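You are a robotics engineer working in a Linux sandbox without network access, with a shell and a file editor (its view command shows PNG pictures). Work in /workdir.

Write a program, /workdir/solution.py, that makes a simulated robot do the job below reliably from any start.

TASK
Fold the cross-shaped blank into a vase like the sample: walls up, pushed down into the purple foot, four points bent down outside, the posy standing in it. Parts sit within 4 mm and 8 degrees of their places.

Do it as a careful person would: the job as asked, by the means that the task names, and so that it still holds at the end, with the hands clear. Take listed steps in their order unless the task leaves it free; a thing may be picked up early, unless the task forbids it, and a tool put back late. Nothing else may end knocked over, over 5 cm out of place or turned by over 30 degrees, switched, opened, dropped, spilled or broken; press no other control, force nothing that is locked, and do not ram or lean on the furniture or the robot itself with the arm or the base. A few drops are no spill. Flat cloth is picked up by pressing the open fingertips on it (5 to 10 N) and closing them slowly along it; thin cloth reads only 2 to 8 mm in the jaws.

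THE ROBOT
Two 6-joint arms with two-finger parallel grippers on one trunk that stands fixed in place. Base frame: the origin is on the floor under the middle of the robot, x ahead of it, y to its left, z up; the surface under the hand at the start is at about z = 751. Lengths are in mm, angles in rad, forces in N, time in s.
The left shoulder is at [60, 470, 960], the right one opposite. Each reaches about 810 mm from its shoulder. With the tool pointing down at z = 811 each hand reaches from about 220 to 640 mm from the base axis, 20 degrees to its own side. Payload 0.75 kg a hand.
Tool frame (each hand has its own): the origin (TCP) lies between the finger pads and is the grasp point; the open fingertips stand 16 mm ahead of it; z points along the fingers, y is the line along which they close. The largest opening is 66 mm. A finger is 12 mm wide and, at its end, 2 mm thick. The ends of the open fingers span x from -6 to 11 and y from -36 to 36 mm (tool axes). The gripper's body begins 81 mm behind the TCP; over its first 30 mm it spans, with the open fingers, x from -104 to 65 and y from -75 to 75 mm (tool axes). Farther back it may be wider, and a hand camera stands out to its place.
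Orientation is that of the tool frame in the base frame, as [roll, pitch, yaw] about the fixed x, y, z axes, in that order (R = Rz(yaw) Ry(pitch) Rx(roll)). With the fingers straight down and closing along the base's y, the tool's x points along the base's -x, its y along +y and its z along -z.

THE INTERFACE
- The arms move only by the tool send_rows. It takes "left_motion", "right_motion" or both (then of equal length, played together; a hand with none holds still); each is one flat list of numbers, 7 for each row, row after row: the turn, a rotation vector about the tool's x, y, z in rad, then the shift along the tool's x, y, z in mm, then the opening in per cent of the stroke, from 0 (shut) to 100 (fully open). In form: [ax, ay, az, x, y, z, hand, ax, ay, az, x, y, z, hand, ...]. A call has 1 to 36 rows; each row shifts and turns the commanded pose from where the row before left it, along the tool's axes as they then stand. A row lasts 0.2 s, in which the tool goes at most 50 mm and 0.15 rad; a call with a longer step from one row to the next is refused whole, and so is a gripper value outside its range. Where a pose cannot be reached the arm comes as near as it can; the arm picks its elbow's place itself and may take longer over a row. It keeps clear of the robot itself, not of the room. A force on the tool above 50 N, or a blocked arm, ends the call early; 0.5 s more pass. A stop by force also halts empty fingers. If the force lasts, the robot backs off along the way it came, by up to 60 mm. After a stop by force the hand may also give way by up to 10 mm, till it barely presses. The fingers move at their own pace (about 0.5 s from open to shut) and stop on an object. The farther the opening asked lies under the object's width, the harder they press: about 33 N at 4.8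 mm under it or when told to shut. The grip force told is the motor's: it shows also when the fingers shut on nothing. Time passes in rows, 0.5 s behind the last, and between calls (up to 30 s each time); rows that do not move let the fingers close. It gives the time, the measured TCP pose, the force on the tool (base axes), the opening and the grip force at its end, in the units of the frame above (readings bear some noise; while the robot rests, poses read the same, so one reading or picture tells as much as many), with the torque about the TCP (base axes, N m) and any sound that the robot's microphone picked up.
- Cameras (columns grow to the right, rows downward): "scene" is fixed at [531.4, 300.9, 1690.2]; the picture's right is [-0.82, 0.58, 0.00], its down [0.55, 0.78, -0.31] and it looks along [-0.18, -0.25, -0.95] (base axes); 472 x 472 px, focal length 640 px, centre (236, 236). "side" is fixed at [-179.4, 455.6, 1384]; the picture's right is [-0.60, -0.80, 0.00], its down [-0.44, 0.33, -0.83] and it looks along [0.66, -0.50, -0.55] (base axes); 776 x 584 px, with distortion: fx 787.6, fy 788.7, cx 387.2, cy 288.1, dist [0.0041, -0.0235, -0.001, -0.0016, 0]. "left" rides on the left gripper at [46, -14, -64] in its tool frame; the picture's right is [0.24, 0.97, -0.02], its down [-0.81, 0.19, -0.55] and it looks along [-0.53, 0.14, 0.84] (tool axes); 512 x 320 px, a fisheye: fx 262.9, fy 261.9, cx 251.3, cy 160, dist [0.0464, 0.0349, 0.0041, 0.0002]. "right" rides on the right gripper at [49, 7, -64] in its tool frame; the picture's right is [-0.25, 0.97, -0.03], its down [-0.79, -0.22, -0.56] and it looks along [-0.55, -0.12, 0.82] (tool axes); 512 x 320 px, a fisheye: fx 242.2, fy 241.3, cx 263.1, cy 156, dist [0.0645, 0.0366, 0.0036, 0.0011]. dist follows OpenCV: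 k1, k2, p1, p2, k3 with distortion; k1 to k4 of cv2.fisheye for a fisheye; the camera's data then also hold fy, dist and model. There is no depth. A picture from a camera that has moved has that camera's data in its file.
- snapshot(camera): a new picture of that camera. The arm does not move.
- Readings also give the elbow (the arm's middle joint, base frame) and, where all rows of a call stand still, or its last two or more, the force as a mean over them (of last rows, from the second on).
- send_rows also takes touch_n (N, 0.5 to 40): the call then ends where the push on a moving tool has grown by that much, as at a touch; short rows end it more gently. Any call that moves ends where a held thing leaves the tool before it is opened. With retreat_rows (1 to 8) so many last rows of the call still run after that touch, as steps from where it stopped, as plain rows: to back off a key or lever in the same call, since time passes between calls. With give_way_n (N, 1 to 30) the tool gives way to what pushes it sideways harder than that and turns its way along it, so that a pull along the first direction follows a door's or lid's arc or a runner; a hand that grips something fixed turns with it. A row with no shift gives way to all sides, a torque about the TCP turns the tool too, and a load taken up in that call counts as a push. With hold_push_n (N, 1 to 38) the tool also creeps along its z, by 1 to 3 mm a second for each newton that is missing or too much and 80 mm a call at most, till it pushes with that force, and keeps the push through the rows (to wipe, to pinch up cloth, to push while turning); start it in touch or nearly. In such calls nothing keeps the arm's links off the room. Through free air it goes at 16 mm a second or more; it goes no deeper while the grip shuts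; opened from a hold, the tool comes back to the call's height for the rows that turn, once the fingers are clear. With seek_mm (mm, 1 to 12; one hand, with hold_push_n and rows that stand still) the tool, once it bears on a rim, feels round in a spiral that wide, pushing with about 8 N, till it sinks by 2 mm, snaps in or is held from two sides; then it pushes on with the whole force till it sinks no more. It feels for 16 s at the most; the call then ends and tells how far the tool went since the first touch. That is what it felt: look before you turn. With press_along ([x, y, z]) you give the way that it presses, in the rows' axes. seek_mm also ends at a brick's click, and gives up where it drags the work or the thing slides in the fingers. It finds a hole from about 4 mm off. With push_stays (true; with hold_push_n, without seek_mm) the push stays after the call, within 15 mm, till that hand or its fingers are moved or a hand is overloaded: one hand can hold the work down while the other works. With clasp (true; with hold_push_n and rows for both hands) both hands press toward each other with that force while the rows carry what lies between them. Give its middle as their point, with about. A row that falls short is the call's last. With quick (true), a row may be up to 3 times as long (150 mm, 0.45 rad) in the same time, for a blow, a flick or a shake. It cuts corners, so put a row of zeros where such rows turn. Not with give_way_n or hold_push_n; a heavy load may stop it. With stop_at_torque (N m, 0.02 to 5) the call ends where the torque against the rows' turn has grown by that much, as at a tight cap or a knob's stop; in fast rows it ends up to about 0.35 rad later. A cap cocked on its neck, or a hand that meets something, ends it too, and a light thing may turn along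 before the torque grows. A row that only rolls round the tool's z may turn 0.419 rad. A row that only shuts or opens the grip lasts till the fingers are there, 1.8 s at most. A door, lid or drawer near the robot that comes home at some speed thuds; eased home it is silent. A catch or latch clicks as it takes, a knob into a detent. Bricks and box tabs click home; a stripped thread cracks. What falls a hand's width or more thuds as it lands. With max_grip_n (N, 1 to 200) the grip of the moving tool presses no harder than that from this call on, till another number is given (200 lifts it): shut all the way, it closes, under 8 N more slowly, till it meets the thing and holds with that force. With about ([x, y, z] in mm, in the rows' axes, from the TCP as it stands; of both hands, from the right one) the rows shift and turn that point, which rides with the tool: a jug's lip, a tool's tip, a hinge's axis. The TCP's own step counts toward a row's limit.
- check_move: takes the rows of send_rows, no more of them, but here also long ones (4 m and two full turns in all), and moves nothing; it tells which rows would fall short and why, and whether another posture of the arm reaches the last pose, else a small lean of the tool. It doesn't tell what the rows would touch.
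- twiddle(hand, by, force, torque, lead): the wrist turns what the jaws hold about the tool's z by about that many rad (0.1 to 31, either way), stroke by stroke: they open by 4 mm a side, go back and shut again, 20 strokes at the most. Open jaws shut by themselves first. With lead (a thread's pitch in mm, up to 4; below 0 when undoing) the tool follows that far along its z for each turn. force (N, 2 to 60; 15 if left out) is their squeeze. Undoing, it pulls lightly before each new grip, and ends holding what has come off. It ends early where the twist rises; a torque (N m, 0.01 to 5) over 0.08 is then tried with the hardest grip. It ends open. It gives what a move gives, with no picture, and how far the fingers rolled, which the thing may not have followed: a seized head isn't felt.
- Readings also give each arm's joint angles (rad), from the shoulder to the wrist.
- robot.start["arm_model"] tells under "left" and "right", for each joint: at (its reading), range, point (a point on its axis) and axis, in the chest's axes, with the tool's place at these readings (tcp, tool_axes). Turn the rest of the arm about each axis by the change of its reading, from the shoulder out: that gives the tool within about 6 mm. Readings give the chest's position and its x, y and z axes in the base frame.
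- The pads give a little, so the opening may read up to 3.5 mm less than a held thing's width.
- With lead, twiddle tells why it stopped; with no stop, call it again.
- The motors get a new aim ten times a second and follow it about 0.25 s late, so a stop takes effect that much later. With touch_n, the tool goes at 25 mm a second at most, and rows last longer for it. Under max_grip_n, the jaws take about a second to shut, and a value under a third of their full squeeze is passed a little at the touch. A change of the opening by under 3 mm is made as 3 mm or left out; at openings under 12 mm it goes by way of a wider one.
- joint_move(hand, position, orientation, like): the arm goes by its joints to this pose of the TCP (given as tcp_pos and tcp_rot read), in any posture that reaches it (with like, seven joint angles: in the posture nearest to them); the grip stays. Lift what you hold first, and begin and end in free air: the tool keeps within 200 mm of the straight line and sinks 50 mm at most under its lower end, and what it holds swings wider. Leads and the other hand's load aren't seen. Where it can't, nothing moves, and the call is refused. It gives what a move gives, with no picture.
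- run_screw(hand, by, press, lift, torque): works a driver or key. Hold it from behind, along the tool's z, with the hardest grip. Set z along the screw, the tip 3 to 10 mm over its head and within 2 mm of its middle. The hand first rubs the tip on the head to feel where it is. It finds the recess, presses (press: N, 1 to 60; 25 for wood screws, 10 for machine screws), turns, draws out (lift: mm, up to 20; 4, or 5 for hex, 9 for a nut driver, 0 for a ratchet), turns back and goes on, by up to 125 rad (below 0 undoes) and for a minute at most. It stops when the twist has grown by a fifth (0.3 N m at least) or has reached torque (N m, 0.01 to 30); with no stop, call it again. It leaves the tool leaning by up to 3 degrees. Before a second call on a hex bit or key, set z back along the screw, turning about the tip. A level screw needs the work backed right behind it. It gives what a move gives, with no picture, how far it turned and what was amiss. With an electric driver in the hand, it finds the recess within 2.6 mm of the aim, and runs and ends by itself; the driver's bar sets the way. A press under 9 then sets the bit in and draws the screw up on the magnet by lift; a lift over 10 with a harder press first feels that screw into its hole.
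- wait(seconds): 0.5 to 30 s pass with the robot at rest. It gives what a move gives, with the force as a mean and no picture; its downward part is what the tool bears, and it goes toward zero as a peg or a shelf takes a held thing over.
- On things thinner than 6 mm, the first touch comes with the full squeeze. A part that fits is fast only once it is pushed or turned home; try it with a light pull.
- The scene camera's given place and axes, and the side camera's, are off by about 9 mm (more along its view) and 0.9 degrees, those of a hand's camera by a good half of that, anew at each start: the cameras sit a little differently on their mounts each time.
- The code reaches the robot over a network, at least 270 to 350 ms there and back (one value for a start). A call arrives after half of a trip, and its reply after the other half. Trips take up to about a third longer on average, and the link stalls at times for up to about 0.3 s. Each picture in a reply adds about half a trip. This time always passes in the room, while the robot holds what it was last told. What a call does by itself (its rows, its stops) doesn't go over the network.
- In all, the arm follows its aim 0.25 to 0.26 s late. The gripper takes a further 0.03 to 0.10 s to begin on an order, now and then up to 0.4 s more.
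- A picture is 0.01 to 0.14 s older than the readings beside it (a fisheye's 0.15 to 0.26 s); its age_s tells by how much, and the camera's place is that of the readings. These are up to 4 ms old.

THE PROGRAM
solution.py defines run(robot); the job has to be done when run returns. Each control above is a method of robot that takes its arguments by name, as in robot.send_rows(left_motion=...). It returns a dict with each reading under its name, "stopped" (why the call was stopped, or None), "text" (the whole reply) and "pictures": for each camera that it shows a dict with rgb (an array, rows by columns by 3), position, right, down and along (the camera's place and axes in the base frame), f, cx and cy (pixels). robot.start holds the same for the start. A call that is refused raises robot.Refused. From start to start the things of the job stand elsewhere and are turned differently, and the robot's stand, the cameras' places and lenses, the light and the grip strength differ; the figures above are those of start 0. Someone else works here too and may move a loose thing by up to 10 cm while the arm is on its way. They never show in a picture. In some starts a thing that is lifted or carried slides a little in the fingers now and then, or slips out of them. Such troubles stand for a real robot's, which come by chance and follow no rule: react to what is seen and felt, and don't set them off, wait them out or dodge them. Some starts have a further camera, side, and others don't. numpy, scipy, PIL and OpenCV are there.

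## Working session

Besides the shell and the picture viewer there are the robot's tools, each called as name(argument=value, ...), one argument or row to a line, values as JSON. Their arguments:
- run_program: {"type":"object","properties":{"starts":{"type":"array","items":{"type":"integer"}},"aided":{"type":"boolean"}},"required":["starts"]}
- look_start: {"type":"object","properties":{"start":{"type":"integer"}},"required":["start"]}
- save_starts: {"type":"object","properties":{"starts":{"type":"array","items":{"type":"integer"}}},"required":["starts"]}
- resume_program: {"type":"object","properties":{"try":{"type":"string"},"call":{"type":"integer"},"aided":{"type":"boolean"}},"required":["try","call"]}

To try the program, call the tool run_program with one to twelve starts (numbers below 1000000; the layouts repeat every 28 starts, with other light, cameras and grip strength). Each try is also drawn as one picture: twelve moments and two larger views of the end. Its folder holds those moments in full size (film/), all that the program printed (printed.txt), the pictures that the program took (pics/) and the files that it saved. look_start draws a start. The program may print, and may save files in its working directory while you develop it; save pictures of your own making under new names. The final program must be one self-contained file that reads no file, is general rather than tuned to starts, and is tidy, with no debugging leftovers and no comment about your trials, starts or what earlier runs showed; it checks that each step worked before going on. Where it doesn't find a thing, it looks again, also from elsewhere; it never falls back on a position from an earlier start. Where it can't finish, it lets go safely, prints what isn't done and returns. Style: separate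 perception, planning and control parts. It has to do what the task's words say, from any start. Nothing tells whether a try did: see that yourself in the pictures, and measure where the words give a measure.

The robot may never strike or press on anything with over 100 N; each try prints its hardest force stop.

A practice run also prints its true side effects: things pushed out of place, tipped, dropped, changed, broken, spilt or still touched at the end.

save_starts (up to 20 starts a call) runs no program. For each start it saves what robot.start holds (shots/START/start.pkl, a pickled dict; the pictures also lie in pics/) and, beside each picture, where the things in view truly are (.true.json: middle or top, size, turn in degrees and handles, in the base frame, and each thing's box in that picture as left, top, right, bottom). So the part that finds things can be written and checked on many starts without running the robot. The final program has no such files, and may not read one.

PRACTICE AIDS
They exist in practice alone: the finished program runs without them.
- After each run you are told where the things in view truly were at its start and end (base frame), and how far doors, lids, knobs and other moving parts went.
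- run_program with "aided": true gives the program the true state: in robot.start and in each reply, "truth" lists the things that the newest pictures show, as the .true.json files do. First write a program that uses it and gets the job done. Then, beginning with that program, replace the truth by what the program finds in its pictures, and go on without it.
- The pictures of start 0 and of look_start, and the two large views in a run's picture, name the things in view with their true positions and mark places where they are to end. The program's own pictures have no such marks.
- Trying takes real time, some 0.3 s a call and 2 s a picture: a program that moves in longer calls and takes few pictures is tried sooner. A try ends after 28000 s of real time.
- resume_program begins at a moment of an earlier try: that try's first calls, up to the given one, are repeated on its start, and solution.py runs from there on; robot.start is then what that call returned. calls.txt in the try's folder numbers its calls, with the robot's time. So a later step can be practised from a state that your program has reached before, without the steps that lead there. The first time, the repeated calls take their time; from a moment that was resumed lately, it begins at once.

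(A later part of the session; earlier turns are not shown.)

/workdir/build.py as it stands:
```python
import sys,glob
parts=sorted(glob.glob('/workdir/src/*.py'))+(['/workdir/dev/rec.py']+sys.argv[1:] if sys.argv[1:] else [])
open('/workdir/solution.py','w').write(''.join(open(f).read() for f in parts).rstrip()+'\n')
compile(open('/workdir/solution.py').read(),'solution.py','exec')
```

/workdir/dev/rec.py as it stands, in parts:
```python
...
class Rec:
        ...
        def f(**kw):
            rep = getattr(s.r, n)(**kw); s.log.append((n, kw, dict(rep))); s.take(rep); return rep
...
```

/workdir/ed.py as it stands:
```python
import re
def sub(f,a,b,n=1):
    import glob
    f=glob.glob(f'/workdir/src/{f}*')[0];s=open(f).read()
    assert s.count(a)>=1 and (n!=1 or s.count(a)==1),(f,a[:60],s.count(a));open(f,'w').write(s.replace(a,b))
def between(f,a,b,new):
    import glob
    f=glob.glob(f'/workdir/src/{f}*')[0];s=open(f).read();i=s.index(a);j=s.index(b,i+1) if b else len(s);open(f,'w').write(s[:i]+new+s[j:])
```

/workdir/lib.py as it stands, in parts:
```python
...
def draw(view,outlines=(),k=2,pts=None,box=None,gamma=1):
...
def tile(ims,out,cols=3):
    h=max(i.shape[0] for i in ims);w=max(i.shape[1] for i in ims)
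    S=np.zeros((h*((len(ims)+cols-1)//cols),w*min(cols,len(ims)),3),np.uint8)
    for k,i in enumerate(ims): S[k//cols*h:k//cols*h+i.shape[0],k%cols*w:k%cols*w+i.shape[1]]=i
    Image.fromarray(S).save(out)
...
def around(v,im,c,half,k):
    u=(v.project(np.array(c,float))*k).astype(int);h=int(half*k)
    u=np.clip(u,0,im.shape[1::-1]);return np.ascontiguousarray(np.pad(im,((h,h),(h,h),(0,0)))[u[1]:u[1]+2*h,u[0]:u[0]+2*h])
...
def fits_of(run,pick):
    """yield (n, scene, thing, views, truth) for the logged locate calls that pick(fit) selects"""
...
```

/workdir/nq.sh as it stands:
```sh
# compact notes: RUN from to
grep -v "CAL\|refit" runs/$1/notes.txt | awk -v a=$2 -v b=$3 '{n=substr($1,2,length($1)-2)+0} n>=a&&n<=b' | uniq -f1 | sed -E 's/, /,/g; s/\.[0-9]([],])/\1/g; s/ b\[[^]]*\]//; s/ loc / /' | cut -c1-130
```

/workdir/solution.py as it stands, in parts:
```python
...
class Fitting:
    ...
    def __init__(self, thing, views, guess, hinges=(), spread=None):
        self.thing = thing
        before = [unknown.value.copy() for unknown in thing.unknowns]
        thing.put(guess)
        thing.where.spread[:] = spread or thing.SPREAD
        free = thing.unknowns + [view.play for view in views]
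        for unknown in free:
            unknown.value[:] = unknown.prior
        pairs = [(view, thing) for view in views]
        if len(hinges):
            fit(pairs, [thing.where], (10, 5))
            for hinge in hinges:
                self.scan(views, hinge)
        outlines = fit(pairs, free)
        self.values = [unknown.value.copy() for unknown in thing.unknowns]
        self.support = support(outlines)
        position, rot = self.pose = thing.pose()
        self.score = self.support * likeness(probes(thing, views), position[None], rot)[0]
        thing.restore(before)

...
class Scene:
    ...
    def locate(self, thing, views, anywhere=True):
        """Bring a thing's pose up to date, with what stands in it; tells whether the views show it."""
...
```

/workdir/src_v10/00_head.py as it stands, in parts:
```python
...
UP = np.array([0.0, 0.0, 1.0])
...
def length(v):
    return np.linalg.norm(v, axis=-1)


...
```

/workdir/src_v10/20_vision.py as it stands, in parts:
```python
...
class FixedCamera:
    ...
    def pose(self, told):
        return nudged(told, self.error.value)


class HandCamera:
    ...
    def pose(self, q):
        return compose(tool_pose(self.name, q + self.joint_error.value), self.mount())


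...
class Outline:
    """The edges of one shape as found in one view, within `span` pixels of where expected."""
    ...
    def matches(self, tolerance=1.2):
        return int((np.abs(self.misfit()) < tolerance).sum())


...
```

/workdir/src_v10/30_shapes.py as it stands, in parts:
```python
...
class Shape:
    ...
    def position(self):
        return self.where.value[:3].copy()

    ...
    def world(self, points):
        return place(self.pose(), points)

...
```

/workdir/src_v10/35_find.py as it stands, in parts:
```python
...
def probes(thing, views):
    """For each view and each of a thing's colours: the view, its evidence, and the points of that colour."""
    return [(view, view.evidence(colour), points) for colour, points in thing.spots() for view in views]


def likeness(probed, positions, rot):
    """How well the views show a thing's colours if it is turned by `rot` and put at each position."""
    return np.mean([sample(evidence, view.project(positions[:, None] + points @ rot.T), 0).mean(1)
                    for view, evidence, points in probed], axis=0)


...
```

run_program(
  starts=[917002,931002,945002,959002,973002,973020,973012,973027],
  aided=true,
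)

```text
start 917002: the program ran to its end; ended at 1082 s after 427 calls; force stops 0; side effects: none; picture: runs/059_start917002/film.png
truly, at the start (base frame, mm): purple vase foot middle [499.0, -54.0, 786.0], turned 78.0 degrees; blossom vase blank middle [534.0, 181.0, 798.0], turned 67.0 degrees; paper posy middle [487.0, -196.0, 854.0], turned 1.0 degrees; blossom vase blank back point middle [432.0, 224.0, 798.0], turned to -0.0 degrees (shut -122.0, open 0.0); blossom vase blank back wall middle [476.0, 205.0, 798.0], turned to -0.1 degrees (shut 90.0, open 0.0); blossom vase blank left point middle [492.0, 79.0, 798.0], turned to -0.0 degrees (shut -122.0, open 0.0); blossom vase blank left wall middle [510.0, 123.0, 798.0], turned to -0.1 degrees (shut 90.0, open 0.0); folding board middle [542.0, 29.0, 779.0], turned -86.0 degrees; blossom vase blank right wall middle [559.0, 239.0, 798.0], turned to -0.2 degrees (shut 90.0, open 0.0); blossom vase blank front wall middle [593.0, 157.0, 798.0], turned to -0.1 degrees (shut 90.0, open 0.0); blossom vase blank right point middle [577.0, 284.0, 798.0], turned to -0.0 degrees (shut -122.0, open 0.0)
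truly, at the end (base frame, mm): purple vase foot middle [468.0, 277.0, 786.0], turned 103.0 degrees; paper posy middle [469.0, 270.0, 859.0], turned 10.0 degrees; blossom vase blank left point middle [459.0, 315.0, 843.0], turned to -107.5 degrees (shut -122.0, open 0.0); blossom vase blank front point middle [430.0, 268.0, 843.0], turned to -107.4 degrees (shut -122.0, open 0.0); blossom vase blank left wall middle [462.0, 303.0, 809.0], turned to 88.5 degrees (shut 90.0, open 0.0); blossom vase blank front wall middle [442.0, 271.0, 809.0], turned to 88.7 degrees (shut 90.0, open 0.0); blossom vase blank back point middle [506.0, 286.0, 843.0], turned to -107.4 degrees (shut -122.0, open 0.0); blossom vase blank right point middle [477.0, 239.0, 843.0], turned to -107.5 degrees (shut -122.0, open 0.0); blossom vase blank back wall middle [494.0, 283.0, 809.0], turned to 88.6 degrees (shut 90.0, open 0.0); blossom vase blank right wall middle [474.0, 251.0, 809.0], turned to 88.7 degrees (shut 90.0, open 0.0)
truly, parts that move: blossom vase blank back point turns from -122 (shut) to 0 (open) degrees: -0 at the start, -178 to -0 on the way, -107.4 at the end; blossom vase blank back wall turns from 90 (shut) to 0 (open) degrees: -0.1 at the start, -0.1 to 108.8 on the way, 88.6 at the end; blossom vase blank left point turns from -122 (shut) to 0 (open) degrees: -0 at the start, -178 to -0 on the way, -107.5 at the end; blossom vase blank left wall turns from 90 (shut) to 0 (open) degrees: -0.1 at the start, -1.7 to 107.7 on the way, 88.5 at the end; blossom vase blank right wall turns from 90 (shut) to 0 (open) degrees: -0.2 at the start, -0.2 to 107.7 on the way, 88.7 at the end; blossom vase blank front wall turns from 90 (shut) to 0 (open) degrees: -0.1 at the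 start, -0.3 to 107.6 on the way, 88.7 at the end; blossom vase blank right point turns from -122 (shut) to 0 (open) degrees: -0 at the start, -178 to -0 on the way, -107.5 at the end; blossom vase blank front point turns from -122 (shut) to 0 (open) degrees: -0 at the start, -178 to -0 on the way, -107.4 at the end
Setback: the right arm stopped (stopped in row 8 (right hand): the held thing left the tool; the commanded pose is now the measured one).
The vase is finished.

start 931002: the program ran to its end; ended at 1259 s after 507 calls; force stops 0; side effects: none; picture: runs/059_start931002/film.png
truly, at the start (base frame, mm): purple vase foot middle [499.0, -54.0, 786.0], turned 78.0 degrees; blossom vase blank middle [534.0, 181.0, 798.0], turned 67.0 degrees; paper posy middle [487.0, -196.0, 854.0], turned 1.0 degrees
truly, at the end (base frame, mm): purple vase foot middle [472.0, 277.0, 786.0], turned 104.0 degrees; blossom vase blank middle [473.0, 277.0, 772.0], turned -76.0 degrees; paper posy middle [473.0, 273.0, 859.0], turned 15.0 degrees; blossom vase blank left point middle [463.0, 316.0, 843.0], turned to -107.5 degrees (shut -122.0, open 0.0); blossom vase blank front point middle [434.0, 267.0, 843.0], turned to -107.3 degrees (shut -122.0, open 0.0); blossom vase blank left wall middle [466.0, 304.0, 809.0], turned to 87.7 degrees (shut 90.0, open 0.0); blossom vase blank front wall middle [446.0, 270.0, 809.0], turned to 87.3 degrees (shut 90.0, open 0.0); blossom vase blank back point middle [509.0, 286.0, 843.0], turned to -107.4 degrees (shut -122.0, open 0.0); blossom vase blank right point middle [482.0, 240.0, 843.0], turned to -107.5 degrees (shut -122.0, open 0.0); blossom vase blank back wall middle [498.0, 283.0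, 809.0], turned to 89.9 degrees (shut 90.0, open 0.0); blossom vase blank right wall middle [480.0, 252.0, 809.0], turned to 89.6 degrees (shut 90.0, open 0.0)
truly, parts that move: blossom vase blank back point turns from -122 (shut) to 0 (open) degrees: -0 at the start, -178 to -0 on the way, -107.4 at the end; blossom vase blank back wall turns from 90 (shut) to 0 (open) degrees: -0.1 at the start, -0.1 to 108.5 on the way, 89.9 at the end; blossom vase blank right point turns from -122 (shut) to 0 (open) degrees: -0 at the start, -178 to -0 on the way, -107.5 at the end; blossom vase blank right wall turns from 90 (shut) to 0 (open) degrees: -0.2 at the start, -1 to 108.1 on the way, 89.6 at the end; blossom vase blank left wall turns from 90 (shut) to 0 (open) degrees: -0.1 at the start, -0.4 to 108.2 on the way, 87.7 at the end; blossom vase blank left point turns from -122 (shut) to 0 (open) degrees: -0 at the start, -178 to -0 on the way, -107.5 at the end; blossom vase blank front wall turns from 90 (shut) to 0 (open) degrees: -0.1 at the start, -0.1 to 108.3 on the way, 87.3 at the end; blossom vase blank front point turns from -122 (shut) to 0 (open) degrees: -0 at the start, -178 to -0 on the way, -107.3 at the end
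Setback: something was moved.
The vase is finished.

start 945002: the program ran to its end; ended at 1224 s after 522 calls; force stops 0; side effects: none; picture: runs/059_start945002/film.png
truly, at the start (base frame, mm): purple vase foot middle [499.0, -54.0, 786.0], turned 78.0 degrees; blossom vase blank middle [534.0, 181.0, 798.0], turned 67.0 degrees; paper posy middle [487.0, -196.0, 854.0], turned 1.0 degrees; green origami paper middle [702.0, 713.0, 760.0], its own corners [[628.0, 789.0, 763.0], [626.0, 639.0, 760.0], [776.0, 637.0, 763.0], [778.0, 787.0, 760.0]], 100% lying open; red origami paper middle [713.0, 508.0, 760.0], its own corners [[628.0, 571.0, 760.0], [650.0, 423.0, 763.0], [798.0, 445.0, 760.0], [776.0, 593.0, 763.0]], 100% lying open
truly, at the end (base frame, mm): purple vase foot middle [464.0, 270.0, 786.0], turned 102.0 degrees; blossom vase blank middle [464.0, 269.0, 772.0], turned -78.0 degrees; paper posy middle [464.0, 265.0, 859.0], turned 13.0 degrees; blossom vase blank left point middle [455.0, 308.0, 843.0], turned to -107.5 degrees (shut -122.0, open 0.0); blossom vase blank front point middle [425.0, 261.0, 843.0], turned to -107.4 degrees (shut -122.0, open 0.0); blossom vase blank left wall middle [458.0, 296.0, 809.0], turned to 88.0 degrees (shut 90.0, open 0.0); blossom vase blank front wall middle [437.0, 264.0, 809.0], turned to 88.5 degrees (shut 90.0, open 0.0); blossom vase blank back point middle [502.0, 278.0, 843.0], turned to -107.4 degrees (shut -122.0, open 0.0); blossom vase blank right point middle [472.0, 232.0, 843.0], turned to -107.5 degrees (shut -122.0, open 0.0); blossom vase blank back wall middle [490.0, 275.0, 809.0], turned to 88.8 degrees (shut 90.0, open 0.0); blossom vase blank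 right wall middle [469.0, 244.0, 809.0], turned to 89.3 degrees (shut 90.0, open 0.0)
truly, parts that move: blossom vase blank back point turns from -122 (shut) to 0 (open) degrees: -0 at the start, -178 to -0 on the way, -107.4 at the end; blossom vase blank back wall turns from 90 (shut) to 0 (open) degrees: -0.1 at the start, -0.1 to 108.8 on the way, 88.8 at the end; blossom vase blank right point turns from -122 (shut) to 0 (open) degrees: -0 at the start, -178 to -0 on the way, -107.5 at the end; blossom vase blank right wall turns from 90 (shut) to 0 (open) degrees: -0.2 at the start, -0.2 to 108.3 on the way, 89.3 at the end; blossom vase blank left wall turns from 90 (shut) to 0 (open) degrees: -0.1 at the start, -1.6 to 108.5 on the way, 88 at the end; blossom vase blank left point turns from -122 (shut) to 0 (open) degrees: -0 at the start, -178 to -0 on the way, -107.5 at the end; blossom vase blank front wall turns from 90 (shut) to 0 (open) degrees: -0.1 at the start, -0.4 to 108.8 on the way, 88.5 at the end; blossom vase blank front point turns from -122 (shut) to 0 (open) degrees: -0 at the start, -178 to -0 on the way, -107.4 at the end
Setback: something was moved.
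The vase is finished.

start 959002: the program ran to its end; ended at 1038 s after 422 calls; force stops 0; side effects: none; picture: runs/059_start959002/film.png
truly, at the start (base frame, mm): purple vase foot middle [499.0, -54.0, 786.0], turned 78.0 degrees; blossom vase blank middle [534.0, 181.0, 798.0], turned 67.0 degrees; paper posy middle [487.0, -196.0, 854.0], turned 1.0 degrees; blossom vase blank back point middle [432.0, 224.0, 798.0], turned to -0.0 degrees (shut -122.0, open 0.0); blossom vase blank left point middle [492.0, 79.0, 798.0], turned to -0.0 degrees (shut -122.0, open 0.0); blossom vase blank back wall middle [476.0, 205.0, 798.0], turned to -0.1 degrees (shut 90.0, open 0.0); blossom vase blank left wall middle [510.0, 123.0, 798.0], turned to -0.1 degrees (shut 90.0, open 0.0); folding board middle [542.0, 29.0, 779.0], turned -86.0 degrees; blossom vase blank right wall middle [559.0, 239.0, 798.0], turned to -0.2 degrees (shut 90.0, open 0.0); blossom vase blank front wall middle [593.0, 157.0, 798.0], turned to -0.1 degrees (shut 90.0, open 0.0); blossom vase blank right point middle [577.0, 284.0, 798.0], turned to -0.0 degrees (shut -122.0, open 0.0); blossom vase blank front point middle [637.0, 139.0, 798.0], turned to -0.0 degrees (shut -122.0, open 0.0); sample vase middle [610.0, -212.0, 865.0], turned -86.0 degrees
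truly, at the end (base frame, mm): purple vase foot middle [473.0, 279.0, 786.0], turned 104.0 degrees; blossom vase blank middle [473.0, 278.0, 772.0], turned -76.0 degrees; paper posy middle [478.0, 274.0, 859.0], turned 35.0 degrees; blossom vase blank left point middle [463.0, 316.0, 843.0], turned to -107.5 degrees (shut -122.0, open 0.0); blossom vase blank front point middle [435.0, 269.0, 843.0], turned to -107.4 degrees (shut -122.0, open 0.0); blossom vase blank left wall middle [466.0, 304.0, 809.0], turned to 88.7 degrees (shut 90.0, open 0.0); blossom vase blank front wall middle [447.0, 272.0, 809.0], turned to 89.0 degrees (shut 90.0, open 0.0); blossom vase blank back point middle [511.0, 288.0, 843.0], turned to -107.4 degrees (shut -122.0, open 0.0); blossom vase blank right point middle [482.0, 241.0, 843.0], turned to -107.5 degrees (shut -122.0, open 0.0); blossom vase blank back wall middle [499.0, 285.0, 809.0], turned to 88.2 degrees (shut 90.0, open 0.0); blossom vase blank right wall middle [479.0, 252.0, 809.0], turned to 88.6 degrees (shut 90.0, open 0.0)
truly, parts that move: blossom vase blank back point turns from -122 (shut) to 0 (open) degrees: -0 at the start, -178 to -0 on the way, -107.4 at the end; blossom vase blank left point turns from -122 (shut) to 0 (open) degrees: -0 at the start, -178 to -0 on the way, -107.5 at the end; blossom vase blank back wall turns from 90 (shut) to 0 (open) degrees: -0.1 at the start, -0.1 to 108.6 on the way, 88.2 at the end; blossom vase blank left wall turns from 90 (shut) to 0 (open) degrees: -0.1 at the start, -0.4 to 108.4 on the way, 88.7 at the end; blossom vase blank right wall turns from 90 (shut) to 0 (open) degrees: -0.2 at the start, -0.2 to 108.2 on the way, 88.6 at the end; blossom vase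 blank front wall turns from 90 (shut) to 0 (open) degrees: -0.1 at the start, -0.5 to 108.3 on the way, 89 at the end; blossom vase blank right point turns from -122 (shut) to 0 (open) degrees: -0 at the start, -178 to -0 on the way, -107.5 at the end; blossom vase blank front point turns from -122 (shut) to 0 (open) degrees: -0 at the start, -178 to -0 on the way, -107.4 at the end
The vase is finished.

start 973002: the program ran to its end; ended at 1055 s after 443 calls; force stops 0; side effects: none; picture: runs/059_start973002/film.png
truly, at the start (base frame, mm): purple vase foot middle [499.0, -54.0, 786.0], turned 78.0 degrees; blossom vase blank middle [534.0, 181.0, 798.0], turned 67.0 degrees; paper posy middle [487.0, -196.0, 854.0], turned 1.0 degrees; blossom vase blank left point middle [492.0, 79.0, 798.0], turned to -0.0 degrees (shut -122.0, open 0.0); blossom vase blank back point middle [432.0, 224.0, 798.0], turned to -0.0 degrees (shut -122.0, open 0.0); blossom vase blank left wall middle [510.0, 123.0, 798.0], turned to -0.1 degrees (shut 90.0, open 0.0); blossom vase blank back wall middle [476.0, 206.0, 798.0], turned to -0.1 degrees (shut 90.0, open 0.0); sample vase middle [610.0, -212.0, 865.0], turned -86.0 degrees; folding board middle [542.0, 29.0, 779.0], turned -86.0 degrees; blossom vase blank front wall middle [593.0, 157.0, 798.0], turned to -0.1 degrees (shut 90.0, open 0.0); blossom vase blank right wall middle [559.0, 240.0, 798.0], turned to -0.2 degrees (shut 90.0, open 0.0); blossom vase blank front point middle [637.0, 139.0, 798.0], turned to -0.0 degrees (shut -122.0, open 0.0); blossom vase blank right point middle [577.0, 284.0, 798.0], turned to -0.0 degrees (shut -122.0, open 0.0); wooden plaque middle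 [706.0, -359.0, 762.0], turned -65.0 degrees
truly, at the end (base frame, mm): purple vase foot middle [467.0, 279.0, 786.0], turned 110.0 degrees; paper posy middle [467.0, 275.0, 859.0], turned 20.0 degrees; blossom vase blank left point middle [454.0, 316.0, 843.0], turned to -107.5 degrees (shut -122.0, open 0.0); blossom vase blank front point middle [430.0, 266.0, 843.0], turned to -107.3 degrees (shut -122.0, open 0.0); blossom vase blank left wall middle [458.0, 305.0, 809.0], turned to 88.6 degrees (shut 90.0, open 0.0); blossom vase blank back point middle [503.0, 292.0, 843.0], turned to -107.4 degrees (shut -122.0, open 0.0); blossom vase blank front wall middle [442.0, 270.0, 809.0], turned to 87.6 degrees (shut 90.0, open 0.0); blossom vase blank right point middle [481.0, 243.0, 843.0], turned to -107.4 degrees (shut -122.0, open 0.0); blossom vase blank back wall middle [492.0, 288.0, 809.0], turned to 89.6 degrees (shut 90.0, open 0.0); blossom vase blank right wall middle [477.0, 254.0, 809.0], turned to 88.7 degrees (shut 90.0, open 0.0)
truly, parts that move: blossom vase blank left point turns from -122 (shut) to 0 (open) degrees: -0 at the start, -178 to -0 on the way, -107.5 at the end; blossom vase blank back point turns from -122 (shut) to 0 (open) degrees: -0 at the start, -178 to -0 on the way, -107.4 at the end; blossom vase blank left wall turns from 90 (shut) to 0 (open) degrees: -0.1 at the start, -0.7 to 108.4 on the way, 88.6 at the end; blossom vase blank back wall turns from 90 (shut) to 0 (open) degrees: -0.1 at the start, -0.1 to 109.2 on the way, 89.6 at the end; blossom vase blank front wall turns from 90 (shut) to 0 (open) degrees: -0.1 at the start, -0.7 to 108.4 on the way, 87.6 at the end; blossom vase blank right wall turns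 from 90 (shut) to 0 (open) degrees: -0.2 at the start, -0.2 to 108 on the way, 88.7 at the end; blossom vase blank front point turns from -122 (shut) to 0 (open) degrees: -0 at the start, -178 to -0 on the way, -107.3 at the end; blossom vase blank right point turns from -122 (shut) to 0 (open) degrees: -0 at the start, -178 to -0 on the way, -107.4 at the end
The vase is finished.

start 973020: the program ran to its end; ended at 1128 s after 423 calls; force stops 0; side effects: none; picture: runs/059_start973020/film.png
truly, at the start (base frame, mm): purple vase foot middle [445.0, 176.0, 781.0], turned -159.0 degrees; blossom vase blank middle [341.0, 290.0, 793.0], turned -69.0 degrees; paper posy middle [331.0, -18.0, 849.0], turned -62.0 degrees; sample vase middle [433.0, -98.0, 860.0], turned -84.0 degrees; blossom vase blank back point middle [445.0, 330.0, 793.0], turned to -0.0 degrees (shut -122.0, open 0.0); blossom vase blank back wall middle [400.0, 313.0, 793.0], turned to -0.1 degrees (shut 90.0, open 0.0); blossom vase blank left wall middle [319.0, 349.0, 793.0], turned to -0.2 degrees (shut 90.0, open 0.0); folding board middle [355.0, 140.0, 774.0], turned -84.0 degrees; blossom vase blank right point middle [380.0, 187.0, 793.0], turned to -0.0 degrees (shut -122.0, open 0.0); crumpled green paper ball middle [488.0, 444.0, 767.0], turned -34.0 degrees; blossom vase blank left point middle [301.0, 394.0, 793.0], turned to -0.0 degrees (shut -122.0, open 0.0); blossom vase blank right wall middle [363.0, 231.0, 793.0], turned to -0.2 degrees (shut 90.0, open 0.0); blossom vase blank front wall middle [282.0, 268.0, 793.0], turned to -0.1 degrees (shut 90.0, open 0.0); beige paper flower middle [681.0, 322.0, 812.0], turned -47.0 degrees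; yellow paper flower middle [697.0, 319.0, 810.0], turned -43.0 degrees; cotton swab middle [656.0, 256.0, 795.0], turned 10.0 degrees
truly, at the end (base frame, mm): purple vase foot middle [414.0, 119.0, 781.0], turned -172.0 degrees; paper posy middle [407.0, 116.0, 854.0], turned -83.0 degrees; crumpled green paper ball middle [488.0, 444.0, 767.0], turned -34.0 degrees; blossom vase blank back point middle [408.0, 158.0, 838.0], turned to -107.2 degrees (shut -122.0, open 0.0); red origami paper middle [526.0, 565.0, 755.0], its own corners [[439.0, 626.0, 755.0], [465.0, 478.0, 758.0], [613.0, 504.0, 755.0], [587.0, 651.0, 758.0]], 100% lying open; wooden plaque middle [528.0, -333.0, 757.0], turned -41.0 degrees; blossom vase blank left point middle [376.0, 113.0, 838.0], turned to -107.2 degrees (shut -122.0, open 0.0); blossom vase blank back wall middle [410.0, 146.0, 804.0], turned to 87.7 degrees (shut 90.0, open 0.0); wooden plaque middle [584.0, -512.0, 757.0], turned -46.0 degrees; blossom vase blank right point middle [453.0, 124.0, 838.0], turned to -107.6 degrees (shut -122.0, open 0.0)
truly, parts that move: blossom vase blank back point turns from -122 (shut) to 0 (open) degrees: -0 at the start, -178 to -0 on the way, -107.2 at the end; blossom vase blank back wall turns from 90 (shut) to 0 (open) degrees: -0.1 at the start, -0.1 to 106.3 on the way, 87.7 at the end; blossom vase blank left wall turns from 90 (shut) to 0 (open) degrees: -0.2 at the start, -1 to 107.9 on the way, 88.8 at the end; blossom vase blank right point turns from -122 (shut) to 0 (open) degrees: -0 at the start, -178 to -0 on the way, -107.6 at the end; blossom vase blank left point turns from -122 (shut) to 0 (open) degrees: -0 at the start, -178 to -0 on the way, -107.2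 at the end; blossom vase blank right wall turns from 90 (shut) to 0 (open) degrees: -0.2 at the start, -0.6 to 107.5 on the way, 88.5 at the end; blossom vase blank front wall turns from 90 (shut) to 0 (open) degrees: -0.1 at the start, -0.5 to 107.5 on the way, 89.6 at the end; blossom vase blank front point turns from -122 (shut) to 0 (open) degrees: -0 at the start, -178 to -0 on the way, -107.3 at the end
The vase is finished.

start 973012: the program ran to its end; ended at 906 s after 359 calls; force stops 0; side effects: none; picture: runs/059_start973012/film.png
truly, at the start (base frame, mm): purple vase foot middle [463.0, -40.0, 770.0], turned -156.0 degrees; blossom vase blank middle [336.0, 124.0, 783.0], turned 104.0 degrees; paper posy middle [303.0, -183.0, 839.0], turned 178.0 degrees; blossom vase blank left wall middle [352.0, 63.0, 783.0], turned to -0.2 degrees (shut 90.0, open 0.0); blossom vase blank left point middle [364.0, 16.0, 783.0], turned to -0.0 degrees (shut -122.0, open 0.0); blossom vase blank back wall middle [275.0, 108.0, 783.0], turned to -0.1 degrees (shut 90.0, open 0.0); blossom vase blank front wall middle [398.0, 139.0, 783.0], turned to -0.1 degrees (shut 90.0, open 0.0); blossom vase blank right wall middle [321.0, 185.0, 783.0], turned to -0.2 degrees (shut 90.0, open 0.0); blossom vase blank back point middle [229.0, 97.0, 783.0], turned to -0.0 degrees (shut -122.0, open 0.0); blossom vase blank front point middle [444.0, 151.0, 783.0], turned to -0.0 degrees (shut -122.0, open 0.0); sample vase middle [425.0, -265.0, 850.0], turned -85.0 degrees; folding board middle [353.0, -25.0, 764.0], turned -85.0 degrees; blossom vase blank right point middle [309.0, 231.0, 783.0], turned to -0.0 degrees (shut -122.0,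 open 0.0); cotton swab middle [605.0, 157.0, 784.0], turned -94.0 degrees; cotton swab middle [608.0, 158.0, 784.0], turned 24.0 degrees; cotton swab middle [608.0, 165.0, 784.0], turned 19.0 degrees
truly, at the end (base frame, mm): purple vase foot middle [380.0, -39.0, 771.0], turned -171.0 degrees; blossom vase blank middle [380.0, -38.0, 757.0], turned -171.0 degrees; paper posy middle [381.0, -30.0, 844.0], turned -171.0 degrees; sample vase middle [425.0, -265.0, 850.0], turned -85.0 degrees; red origami paper middle [541.0, 411.0, 745.0], its own corners [[454.0, 473.0, 745.0], [479.0, 325.0, 748.0], [627.0, 349.0, 745.0], [602.0, 497.0, 748.0]], 100% lying open; wooden plaque middle [560.0, -485.0, 747.0], turned -26.0 degrees; green origami paper middle [527.0, 615.0, 745.0], its own corners [[452.0, 690.0, 748.0], [452.0, 540.0, 745.0], [602.0, 541.0, 749.0], [601.0, 691.0, 745.0]], 100% lying open; bone folder middle [567.0, -394.0, 748.0], turned 140.0 degrees; crumpled green paper ball middle [536.0, 298.0, 758.0], turned -85.0 degrees
truly, parts that move: blossom vase blank left wall turns from 90 (shut) to 0 (open) degrees: -0.2 at the start, -0.8 to 104.5 on the way, 88.7 at the end; blossom vase blank left point turns from -122 (shut) to 0 (open) degrees: -0 at the start, -178 to -0 on the way, -107.4 at the end; blossom vase blank back wall turns from 90 (shut) to 0 (open) degrees: -0.1 at the start, -1.1 to 105.7 on the way, 87.6 at the end; blossom vase blank front wall turns from 90 (shut) to 0 (open) degrees: -0.1 at the start, -0.2 to 107.5 on the way, 89.6 at the end; blossom vase blank right wall turns from 90 (shut) to 0 (open) degrees: -0.2 at the start, -0.2 to 105.2 on the way, 88.5 at the end; blossom vase blank back point turns from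 -122 (shut) to 0 (open) degrees: -0 at the start, -178 to -0 on the way, -107.4 at the end; blossom vase blank front point turns from -122 (shut) to 0 (open) degrees: -0 at the start, -178 to -0 on the way, -107.3 at the end; blossom vase blank right point turns from -122 (shut) to 0 (open) degrees: -0 at the start, -178 to -0 on the way, -107.5 at the end
The vase is finished.

start 973027: the program ran to its end; ended at 980 s after 387 calls; force stops 0; side effects: none; picture: runs/059_start973027/film.png
truly, at the start (base frame, mm): purple vase foot middle [320.0, -67.0, 780.0], turned 4.0 degrees; blossom vase blank middle [381.0, 153.0, 792.0], turned 66.0 degrees; paper posy middle [574.0, -85.0, 782.0], turned 78.0 degrees; sample vase middle [406.0, -244.0, 859.0], turned -95.0 degrees; blossom vase blank left wall middle [355.0, 95.0, 792.0], turned to -0.2 degrees (shut 90.0, open 0.0); blossom vase blank back wall middle [323.0, 178.0, 792.0], turned to -0.1 degrees (shut 90.0, open 0.0); blossom vase blank left point middle [335.0, 51.0, 792.0], turned to -0.0 degrees (shut -122.0, open 0.0); blossom vase blank back point middle [280.0, 198.0, 792.0], turned to -0.0 degrees (shut -122.0, open 0.0); blossom vase blank front wall middle [438.0, 127.0, 792.0], turned to -0.1 degrees (shut 90.0, open 0.0); blossom vase blank right wall middle [407.0, 210.0, 792.0], turned to -0.1 degrees (shut 90.0, open 0.0); blossom vase blank front point middle [482.0, 107.0, 792.0], turned to -0.0 degrees (shut -122.0, open 0.0); blossom vase blank right point middle [426.0, 254.0, 792.0], turned to -0.0 degrees (shut -122.0, open 0.0); folding board middle [374.0, 5.0, 772.0], turned -95.0 degrees; crumpled green paper ball middle [558.0, 110.0, 767.0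], turned -80.0 degrees; lilac blossom paper middle [615.0, -176.0, 754.0], its own corners [[649.0, -100.0, 754.0], [652.0, -250.0, 754.0], [652.0, -250.0, 754.0], [649.0, -100.0, 754.0]], 52% lying open; cotton swab middle [622.0, -22.0, 793.0], turned -103.0 degrees
truly, at the end (base frame, mm): purple vase foot middle [325.0, -70.0, 780.0], turned 4.0 degrees; paper posy middle [325.0, -63.0, 853.0], turned -173.0 degrees; wooden plaque middle [458.0, -567.0, 755.0], turned -95.0 degrees; sample vase middle [406.0, -247.0, 859.0], turned -95.0 degrees; bone folder middle [569.0, -472.0, 756.0], turned 9.0 degrees; blossom vase blank front point middle [327.0, -109.0, 837.0], turned to -107.4 degrees (shut -122.0, open 0.0); ink pad lid middle [524.0, -685.0, 769.0], turned to -0.0 degrees (shut 0.0, open 120.0)
truly, parts that move: blossom vase blank left wall turns from 90 (shut) to 0 (open) degrees: -0.2 at the start, -0.6 to 103.5 on the way, 89.1 at the end; blossom vase blank back wall turns from 90 (shut) to 0 (open) degrees: -0.1 at the start, -0.4 to 101.2 on the way, 88.7 at the end; blossom vase blank left point turns from -122 (shut) to 0 (open) degrees: -0 at the start, -178 to -0 on the way, -107.4 at the end; blossom vase blank back point turns from -122 (shut) to 0 (open) degrees: -0 at the start, -178 to -0 on the way, -107.3 at the end; blossom vase blank front wall turns from 90 (shut) to 0 (open) degrees: -0.1 at the start, -0.6 to 103 on the way, 88.6 at the end; blossom vase blank right wall turns from 90 (shut) to 0 (open) degrees: -0.1 at the start, -1.3 to 100.2 on the way, 88.2 at the end; blossom vase blank front point turns from -122 (shut) to 0 (open) degrees: -0 at the start, -178 to -0 on the way, -107.4 at the end; blossom vase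 blank right point turns from -122 (shut) to 0 (open) degrees: -0 at the start, -178 to -0 on the way, -107.5 at the end
The vase is finished.
```

```bash
cd /workdir; for r in runs/059_*; do echo ${r:14}; grep -A1 "SETBACK\|LOST\|MOVED" $r/notes.txt | grep -v '^--' | sed -E 's/, /,/g; s/\.[0-9]([],])/\1/g; s/ b\[[^]]*\]//' | cut -c1-100; done
```

```text
917002
[157] SETBACK the right arm stopped (stopped in row 8 (right hand): the held thing left the tool; th
[161] MOVED foot [494,-57,770] y167 t0.1 ERR [5,-47,2] y-9 T0
[161] #11 loc 0.98 foot [485,-13,769] y-186 t0.1 ERR [-3,-3,1] y-2 T0
931002
[434] #32 LOST 0.12 posy [473,272,868] y14 t0.9 ERR [-2,-1,1] y-1 T0
[434] MOVED foot [471,275,767] y-76 t0.1 ERR [-0,-1,-0] y-0 T0
[434] #33 LOST 0.00 foot [471,275,767] y-76 t0.1 ERR [-0,-1,-0] y-0 T0
[434] SETBACK something was moved
[450] #34 loc 0.87 posy [468,80,766] y18 t0.1 ERR [-3,-0,-1] y-0 T0
[470] #37 LOST 0.12 posy [474,272,871] y14 t0.7 ERR [-0,0,-1] y-1 T0
[485] #38 LOST 0.90 foot [470,275,767] y-76 t0.0 ERR [-1,-1,-0] y-0 T0
[485] #39 loc 0.86 blank [471,275,772] y-166 t0.5 ERR [-2,-2,0] y-0 T0 B[87,90,90,88,107,108,107,108
945002
[50] MOVED foot [493,-57,769] y-193 t0.1 ERR [-93,14,2] y-2 T0
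[50] #3 loc 0.92 foot [581,-77,769] y-192 t0.1 ERR [-5,-5,1] y-1 T0
[50] SETBACK something was moved
[63] #4 loc 0.99 foot [581,-76,769] y168 t0.1 ERR [-5,-4,1] y-1 T0
[500] #36 LOST 0.15 posy [459,270,865] y12 t0.6 ERR [-2,-0,0] y-0 T1
[519] #37 loc 0.90 foot [462,267,769] y-168 t0.0 ERR [-1,-2,1] y-0 T0
959002
973002
973012
973020
973027
```

```bash
cd /workdir; bash nq.sh 059_start931002 420 520 | cut -c1-100; cat > t34.py <<'E'
from lib import *
ims=[]
for n,S,th,views,T in fits_of('059_start931002',lambda f:max(f[2]) in (434,485)):
    if n not in (32,33,38): continue
    for v in views:
        span=np.clip(6 * v.lens.focal[0] // length(v.pose()[0] - th.position), 4, 14)
        o=Outline(v,th,span);print(n,th.NAME,v.camera.name,span,o.matches(0.8*span),len(o.expected),likeness(probes(th,[v]),th.position[None],th.pose()[1]))
        k=2.5 if v.gap is None else 1
        if n!=32 or v.gap is not None: ims.append(around(v,draw(v,[o],k),th.world(30*UP),140/k,k))
tile(ims,'v/a.png',4)
E
timeout 300 python t34.py
```

```text
[424] AT left Carry [-57,33,65,30,75,100]
[430] shut 4.1 20.4
[434] #32 LOST 0.12 posy [473,272,868] y14 t0.9 ERR [-2,-1,1] y-1 T0
[434] MOVED foot [471,275,767] y-76 t0.1 ERR [-0,-1,-0] y-0 T0
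[434] #33 LOST 0.00 foot [471,275,767] y-76 t0.1 ERR [-0,-1,-0] y-0 T0
[434] SETBACK something was moved
[450] #34 0.87 posy [468,80,766] y18 t0.1 ERR [-3,-0,-1] y-0 T0
[456] #35 0.99 foot [470,275,767] y-76 t0.0 ERR [-1,-1,-0] y-0 T0
[456] #36 0.90 blank [470,275,772] y-166 t0.5 ERR [-2,-2,0] y-0 T0 B[87,90,90,88,107,108,107,108]
[461] AT left Carry [-57,33,64,30,76,100]
[466] shut 4.1 20.1
[470] #37 LOST 0.12 posy [474,272,871] y14 t0.7 ERR [-0,0,-1] y-1 T0
[485] #38 LOST 0.90 foot [470,275,767] y-76 t0.0 ERR [-1,-1,-0] y-0 T0
[485] #39 0.86 blank [471,275,772] y-166 t0.5 ERR [-2,-2,0] y-0 T0 B[87,90,90,88,107,108,107,108]
[485] #40 0.69 posy [469,276,771] y10 t0.2 ERR [-2,-0,-1] y-5 T0
[503] #41 0.94 foot [471,276,767] y-77 t0.0 ERR [-0,-0,-0] y-1 T0
[505] cpu 63
[507] END | blank [473,277,772] y-76 t0 |  foot [472,277,786] y104 t0 |  posy [473,273,859] y15 t0 |
32 posy left 6.0 5 12 [0.41]
32 posy scene 4.0 0 0 [0.07]
32 posy side 4.0 0 0 [0.]
33 foot left 4.0 0 3 [-0.17]
33 foot scene 4.0 0 12 [-0.1]
33 foot side 4.0 0 0 [0.]
38 foot left 4.0 62 64 [0.03]
38 foot left 4.0 49 49 [-0.]
38 foot scene 4.0 0 12 [-0.25]
38 foot side 4.0 48 48 [0.13]
```

View /workdir/v/a.png

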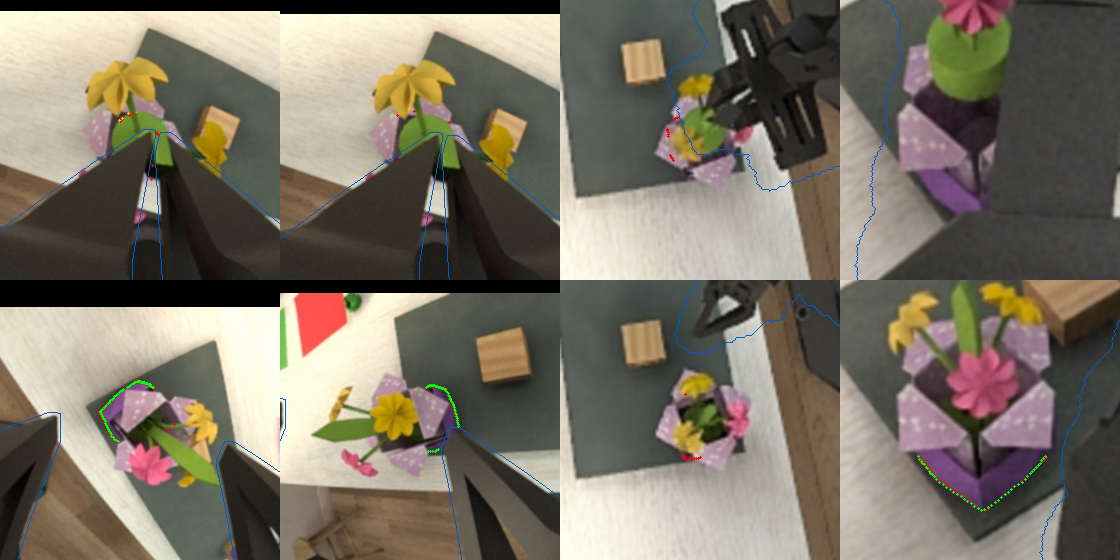

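```bash
cd /workdir; cat > e.py <<'E'
from ed import *
sub('35_','''        self.score = self.support * likeness(probes(thing, views), position[None], rot)[0]
''','''        # An outline that fits very well counts even where other things hide the colours.
        colours = likeness(probes(thing, views), position[None], rot)[0]
        self.score = self.support * max(colours, 0.2 * (self.support > 0.75))
''')
E
python e.py; cat > t36.py <<'E'
from lib import *
for run in sys.argv[1:]:
    run=run.split('/')[-1];notes=open(f'runs/{run}/notes.txt').read();c=0
    for n,S,th,views,T in fits_of(run,lambda f:f[1] in('posy','foot') and max(f[2])>45 and f[4].get('anywhere',True)):
        ok=S.locate(th,views);c+=1
        was,pos=re.findall(rf'#{n} (\w+) \S+ \w+ (\[.*?\])',notes)[0]
        if ok!=(was=='loc') or length(th.position-eval(pos))>1.5: print(run[-6:],n,th.NAME,was,pos,ok,th.position.round(1))
    print(run[-6:],c,'checked')
E
(timeout 550 python t36.py runs/059_start9[137]*002 runs/059_start973027 runs/056_start889024 >/tmp/a.txt 2>&1 &); timeout 550 python t36.py runs/059_start9[45]*002 runs/059_start9730[12][02] runs/055_start952008; sleep 10; cat /tmp/a.txt; awk 'length>120' src/*.py; python build.py; cp solution.py final_e.py; cp -r src src_v11; grep -c "pickle\|truth" solution.py
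```

```text
945002 15 checked
959002 11 checked
973012 9 checked
973020 13 checked
952008 14 checked
917002 12 checked
931002 38 foot LOST [470.8, 275.1, 767.3] True [471.1 275.1 767.3]
931002 16 checked
973002 35 posy loc [464.1, 279.8, 773.1] True [465.5 279.2 772.7]
973002 12 checked
973027 10 checked
889024 12 checked
0
```

run_program(
  starts=[987000,987001,987002,987005,987006,987011,987013,987014,987018,987020,987025,987027],
)

```text
start 987000: the program ran to its end; ended at 1148 s after 472 calls; force stops 0; side effects: none; picture: runs/060_start987000/film.png
truly, at the start (base frame, mm): purple vase foot middle [425.0, -42.0, 777.0], turned 161.0 degrees; blossom vase blank middle [370.0, 131.0, 790.0], turned 99.0 degrees; paper posy middle [302.0, -39.0, 845.0], turned 68.0 degrees; sample vase middle [379.0, -271.0, 857.0], turned -96.0 degrees; blossom vase blank back wall middle [307.0, 121.0, 790.0], turned to -0.1 degrees (shut 90.0, open 0.0); blossom vase blank right wall middle [360.0, 193.0, 789.0], turned to -0.2 degrees (shut 90.0, open 0.0); blossom vase blank back point middle [260.0, 114.0, 789.0], turned to -0.0 degrees (shut -122.0, open 0.0); blossom vase blank right point middle [352.0, 241.0, 789.0], turned to -0.0 degrees (shut -122.0, open 0.0); blossom vase blank left point middle [387.0, 22.0, 789.0], turned to -0.0 degrees (shut -122.0, open 0.0); blossom vase blank left wall middle [380.0, 69.0, 790.0], turned to -0.2 degrees (shut 90.0, open 0.0); folding board middle [354.0, -21.0, 770.0], turned -96.0 degrees; blossom vase blank front wall middle [432.0, 141.0, 790.0], turned to -0.1 degrees (shut 90.0, open 0.0); blossom vase blank front point middle [479.0, 149.0, 790.0], turned to -0.0 degrees (shut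 -122.0, open 0.0); bone folder middle [519.0, -297.0, 754.0], turned 110.0 degrees; lilac blossom paper middle [607.0, -94.0, 753.0], its own corners [[651.0, -23.0, 751.0], [634.0, -172.0, 751.0], [634.0, -172.0, 751.0], [651.0, -23.0, 751.0]], 51% lying open; crumpled green paper ball middle [570.0, 258.0, 764.0], turned -43.0 degrees
truly, at the end (base frame, mm): purple vase foot middle [415.0, -75.0, 777.0], turned -179.0 degrees; blossom vase blank middle [415.0, -75.0, 764.0], turned 1.0 degrees; paper posy middle [423.0, -74.0, 850.0], turned 93.0 degrees; sample vase middle [379.0, -271.0, 857.0], turned -96.0 degrees; wooden plaque middle [446.0, -521.0, 753.0], turned -55.0 degrees; eraser middle [532.0, -490.0, 756.0], turned -75.0 degrees; wooden plaque middle [429.0, -704.0, 753.0], turned -107.0 degrees; bone folder middle [519.0, -297.0, 754.0], turned 110.0 degrees; blossom vase blank front point middle [416.0, -114.0, 835.0], turned to -107.4 degrees (shut -122.0, open 0.0)
truly, parts that move: blossom vase blank back wall turns from 90 (shut) to 0 (open) degrees: -0.1 at the start, -0.4 to 110.4 on the way, 89 at the end; blossom vase blank right wall turns from 90 (shut) to 0 (open) degrees: -0.2 at the start, -0.2 to 104 on the way, 88.5 at the end; blossom vase blank back point turns from -122 (shut) to 0 (open) degrees: -0 at the start, -178 to 0.3 on the way, -107.4 at the end; blossom vase blank right point turns from -122 (shut) to 0 (open) degrees: -0 at the start, -178 to -0 on the way, -107.4 at the end; blossom vase blank left point turns from -122 (shut) to 0 (open) degrees: -0 at the start, -178 to -0 on the way, -107.5 at the end; blossom vase blank left wall turns from 90 (shut) to 0 (open) degrees: -0.2 at the start, -0.7 to 105.9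 on the way, 88.8 at the end; blossom vase blank front wall turns from 90 (shut) to 0 (open) degrees: -0.1 at the start, -0.2 to 104.9 on the way, 88.3 at the end; blossom vase blank front point turns from -122 (shut) to 0 (open) degrees: -0 at the start, -178 to -0 on the way, -107.4 at the end
Setback: something was moved.
The vase is finished.

start 987001: the program ran to its end; ended at 958 s after 398 calls; force stops 0; side effects: none; picture: runs/060_start987001/film.png
truly, at the start (base frame, mm): purple vase foot middle [478.0, -87.0, 766.0], turned -172.0 degrees; blossom vase blank middle [351.0, 160.0, 779.0], turned -86.0 degrees; paper posy middle [330.0, -130.0, 834.0], turned -37.0 degrees; sample vase middle [429.0, -229.0, 846.0], turned -87.0 degrees; blossom vase blank front wall middle [288.0, 156.0, 779.0], turned to -0.1 degrees (shut 90.0, open 0.0); blossom vase blank front point middle [240.0, 152.0, 779.0], turned to -0.0 degrees (shut -122.0, open 0.0); blossom vase blank right wall middle [356.0, 98.0, 779.0], turned to -0.2 degrees (shut 90.0, open 0.0); blossom vase blank right point middle [359.0, 50.0, 779.0], turned to -0.0 degrees (shut -122.0, open 0.0); blossom vase blank left wall middle [347.0, 223.0, 779.0], turned to -0.2 degrees (shut 90.0, open 0.0); blossom vase blank back wall middle [414.0, 165.0, 779.0], turned to -0.1 degrees (shut 90.0, open 0.0); folding board middle [364.0, 12.0, 759.0], turned -87.0 degrees; blossom vase blank left point middle [343.0, 271.0, 779.0], turned to -0.0 degrees (shut -122.0, open 0.0); blossom vase blank back point middle [462.0, 169.0, 779.0], turned to -0.0 degrees (shut -122.0, open 0.0); lilac blossom paper middle [651.0, -71.0, 742.0], its own corners [[685.0, 4.0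, 741.0], [688.0, -146.0, 741.0], [688.0, -146.0, 741.0], [685.0, 4.0, 741.0]], 51% lying open; bone folder middle [652.0, -345.0, 743.0], turned 30.0 degrees; crumpled green paper ball middle [548.0, 215.0, 753.0], turned -39.0 degrees
truly, at the end (base frame, mm): purple vase foot middle [302.0, 0.0, 767.0], turned 173.0 degrees; blossom vase blank middle [302.0, 0.0, 753.0], turned -7.0 degrees; paper posy middle [301.0, -4.0, 840.0], turned -6.0 degrees; sample vase middle [429.0, -229.0, 846.0], turned -87.0 degrees; wooden plaque middle [570.0, -490.0, 742.0], turned -72.0 degrees; wooden plaque middle [522.0, -633.0, 742.0], turned -37.0 degrees
truly, parts that move: blossom vase blank front wall turns from 90 (shut) to 0 (open) degrees: -0.1 at the start, -0.2 to 104.3 on the way, 88.9 at the end; blossom vase blank front point turns from -122 (shut) to 0 (open) degrees: -0 at the start, -178 to -0 on the way, -107.4 at the end; blossom vase blank right wall turns from 90 (shut) to 0 (open) degrees: -0.2 at the start, -0.5 to 102.9 on the way, 88.6 at the end; blossom vase blank right point turns from -122 (shut) to 0 (open) degrees: -0 at the start, -178 to -0 on the way, -107.5 at the end; blossom vase blank left wall turns from 90 (shut) to 0 (open) degrees: -0.2 at the start, -1.6 to 103.6 on the way, 88.7 at the end; blossom vase blank back wall turns from 90 (shut) to 0 (open) degrees: -0.1 at the start, -0.3 to 104.7 on the way, 88.4 at the end; blossom vase blank left point turns from -122 (shut) to 0 (open) degrees: -0 at the start, -178 to -0 on the way, -107.4 at the end; blossom vase blank back point turns from -122 (shut) to 0 (open) degrees: -0 at the start, -178 to 0.1 on the way, -107.4 at the end
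The vase is finished.

start 987002: the program ran to its end; ended at 1054 s after 424 calls; force stops 0; side effects: none; picture: runs/060_start987002/film.png
truly, at the start (base frame, mm): purple vase foot middle [499.0, -54.0, 786.0], turned 78.0 degrees; blossom vase blank middle [534.0, 181.0, 798.0], turned 67.0 degrees; paper posy middle [487.0, -196.0, 854.0], turned 1.0 degrees; blossom vase blank back point middle [432.0, 224.0, 798.0], turned to -0.0 degrees (shut -122.0, open 0.0); blossom vase blank back wall middle [476.0, 206.0, 798.0], turned to -0.1 degrees (shut 90.0, open 0.0); blossom vase blank left point middle [492.0, 79.0, 798.0], turned to -0.0 degrees (shut -122.0, open 0.0); blossom vase blank left wall middle [510.0, 123.0, 798.0], turned to -0.1 degrees (shut 90.0, open 0.0); blossom vase blank right wall middle [559.0, 240.0, 798.0], turned to -0.2 degrees (shut 90.0, open 0.0); blossom vase blank front wall middle [593.0, 157.0, 798.0], turned to -0.1 degrees (shut 90.0, open 0.0); folding board middle [542.0, 29.0, 779.0], turned -86.0 degrees; blossom vase blank right point middle [577.0, 284.0, 798.0], turned to -0.0 degrees (shut -122.0, open 0.0); blossom vase blank front point middle [637.0, 139.0, 798.0], turned to -0.0 degrees (shut -122.0, open 0.0)
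truly, at the end (base frame, mm): purple vase foot middle [460.0, 282.0, 786.0], turned 103.0 degrees; paper posy middle [461.0, 278.0, 859.0], turned 1.0 degrees; blossom vase blank left point middle [451.0, 320.0, 843.0], turned to -107.5 degrees (shut -122.0, open 0.0); blossom vase blank front point middle [422.0, 274.0, 843.0], turned to -107.3 degrees (shut -122.0, open 0.0); blossom vase blank left wall middle [454.0, 308.0, 809.0], turned to 89.0 degrees (shut 90.0, open 0.0); blossom vase blank front wall middle [434.0, 276.0, 809.0], turned to 88.8 degrees (shut 90.0, open 0.0); blossom vase blank back point middle [498.0, 291.0, 843.0], turned to -107.4 degrees (shut -122.0, open 0.0); blossom vase blank right point middle [469.0, 244.0, 843.0], turned to -107.4 degrees (shut -122.0, open 0.0); blossom vase blank back wall middle [486.0, 289.0, 809.0], turned to 88.4 degrees (shut 90.0, open 0.0); blossom vase blank right wall middle [466.0, 256.0, 809.0], turned to 88.3 degrees (shut 90.0, open 0.0)
truly, parts that move: blossom vase blank back point turns from -122 (shut) to 0 (open) degrees: -0 at the start, -178 to -0 on the way, -107.4 at the end; blossom vase blank back wall turns from 90 (shut) to 0 (open) degrees: -0.1 at the start, -0.1 to 108.7 on the way, 88.4 at the end; blossom vase blank left point turns from -122 (shut) to 0 (open) degrees: -0 at the start, -178 to -0 on the way, -107.5 at the end; blossom vase blank left wall turns from 90 (shut) to 0 (open) degrees: -0.1 at the start, -1.3 to 108 on the way, 89 at the end; blossom vase blank right wall turns from 90 (shut) to 0 (open) degrees: -0.2 at the start, -0.2 to 108.2 on the way, 88.3 at the end; blossom vase blank front wall turns from 90 (shut) to 0 (open) degrees: -0.1 at the start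, -0.5 to 107.9 on the way, 88.8 at the end; blossom vase blank right point turns from -122 (shut) to 0 (open) degrees: -0 at the start, -178 to -0 on the way, -107.4 at the end; blossom vase blank front point turns from -122 (shut) to 0 (open) degrees: -0 at the start, -178 to -0 on the way, -107.3 at the end
The vase is finished.

start 987005: the program ran to its end; ended at 957 s after 376 calls; force stops 0; side effects: none; picture: runs/060_start987005/film.png
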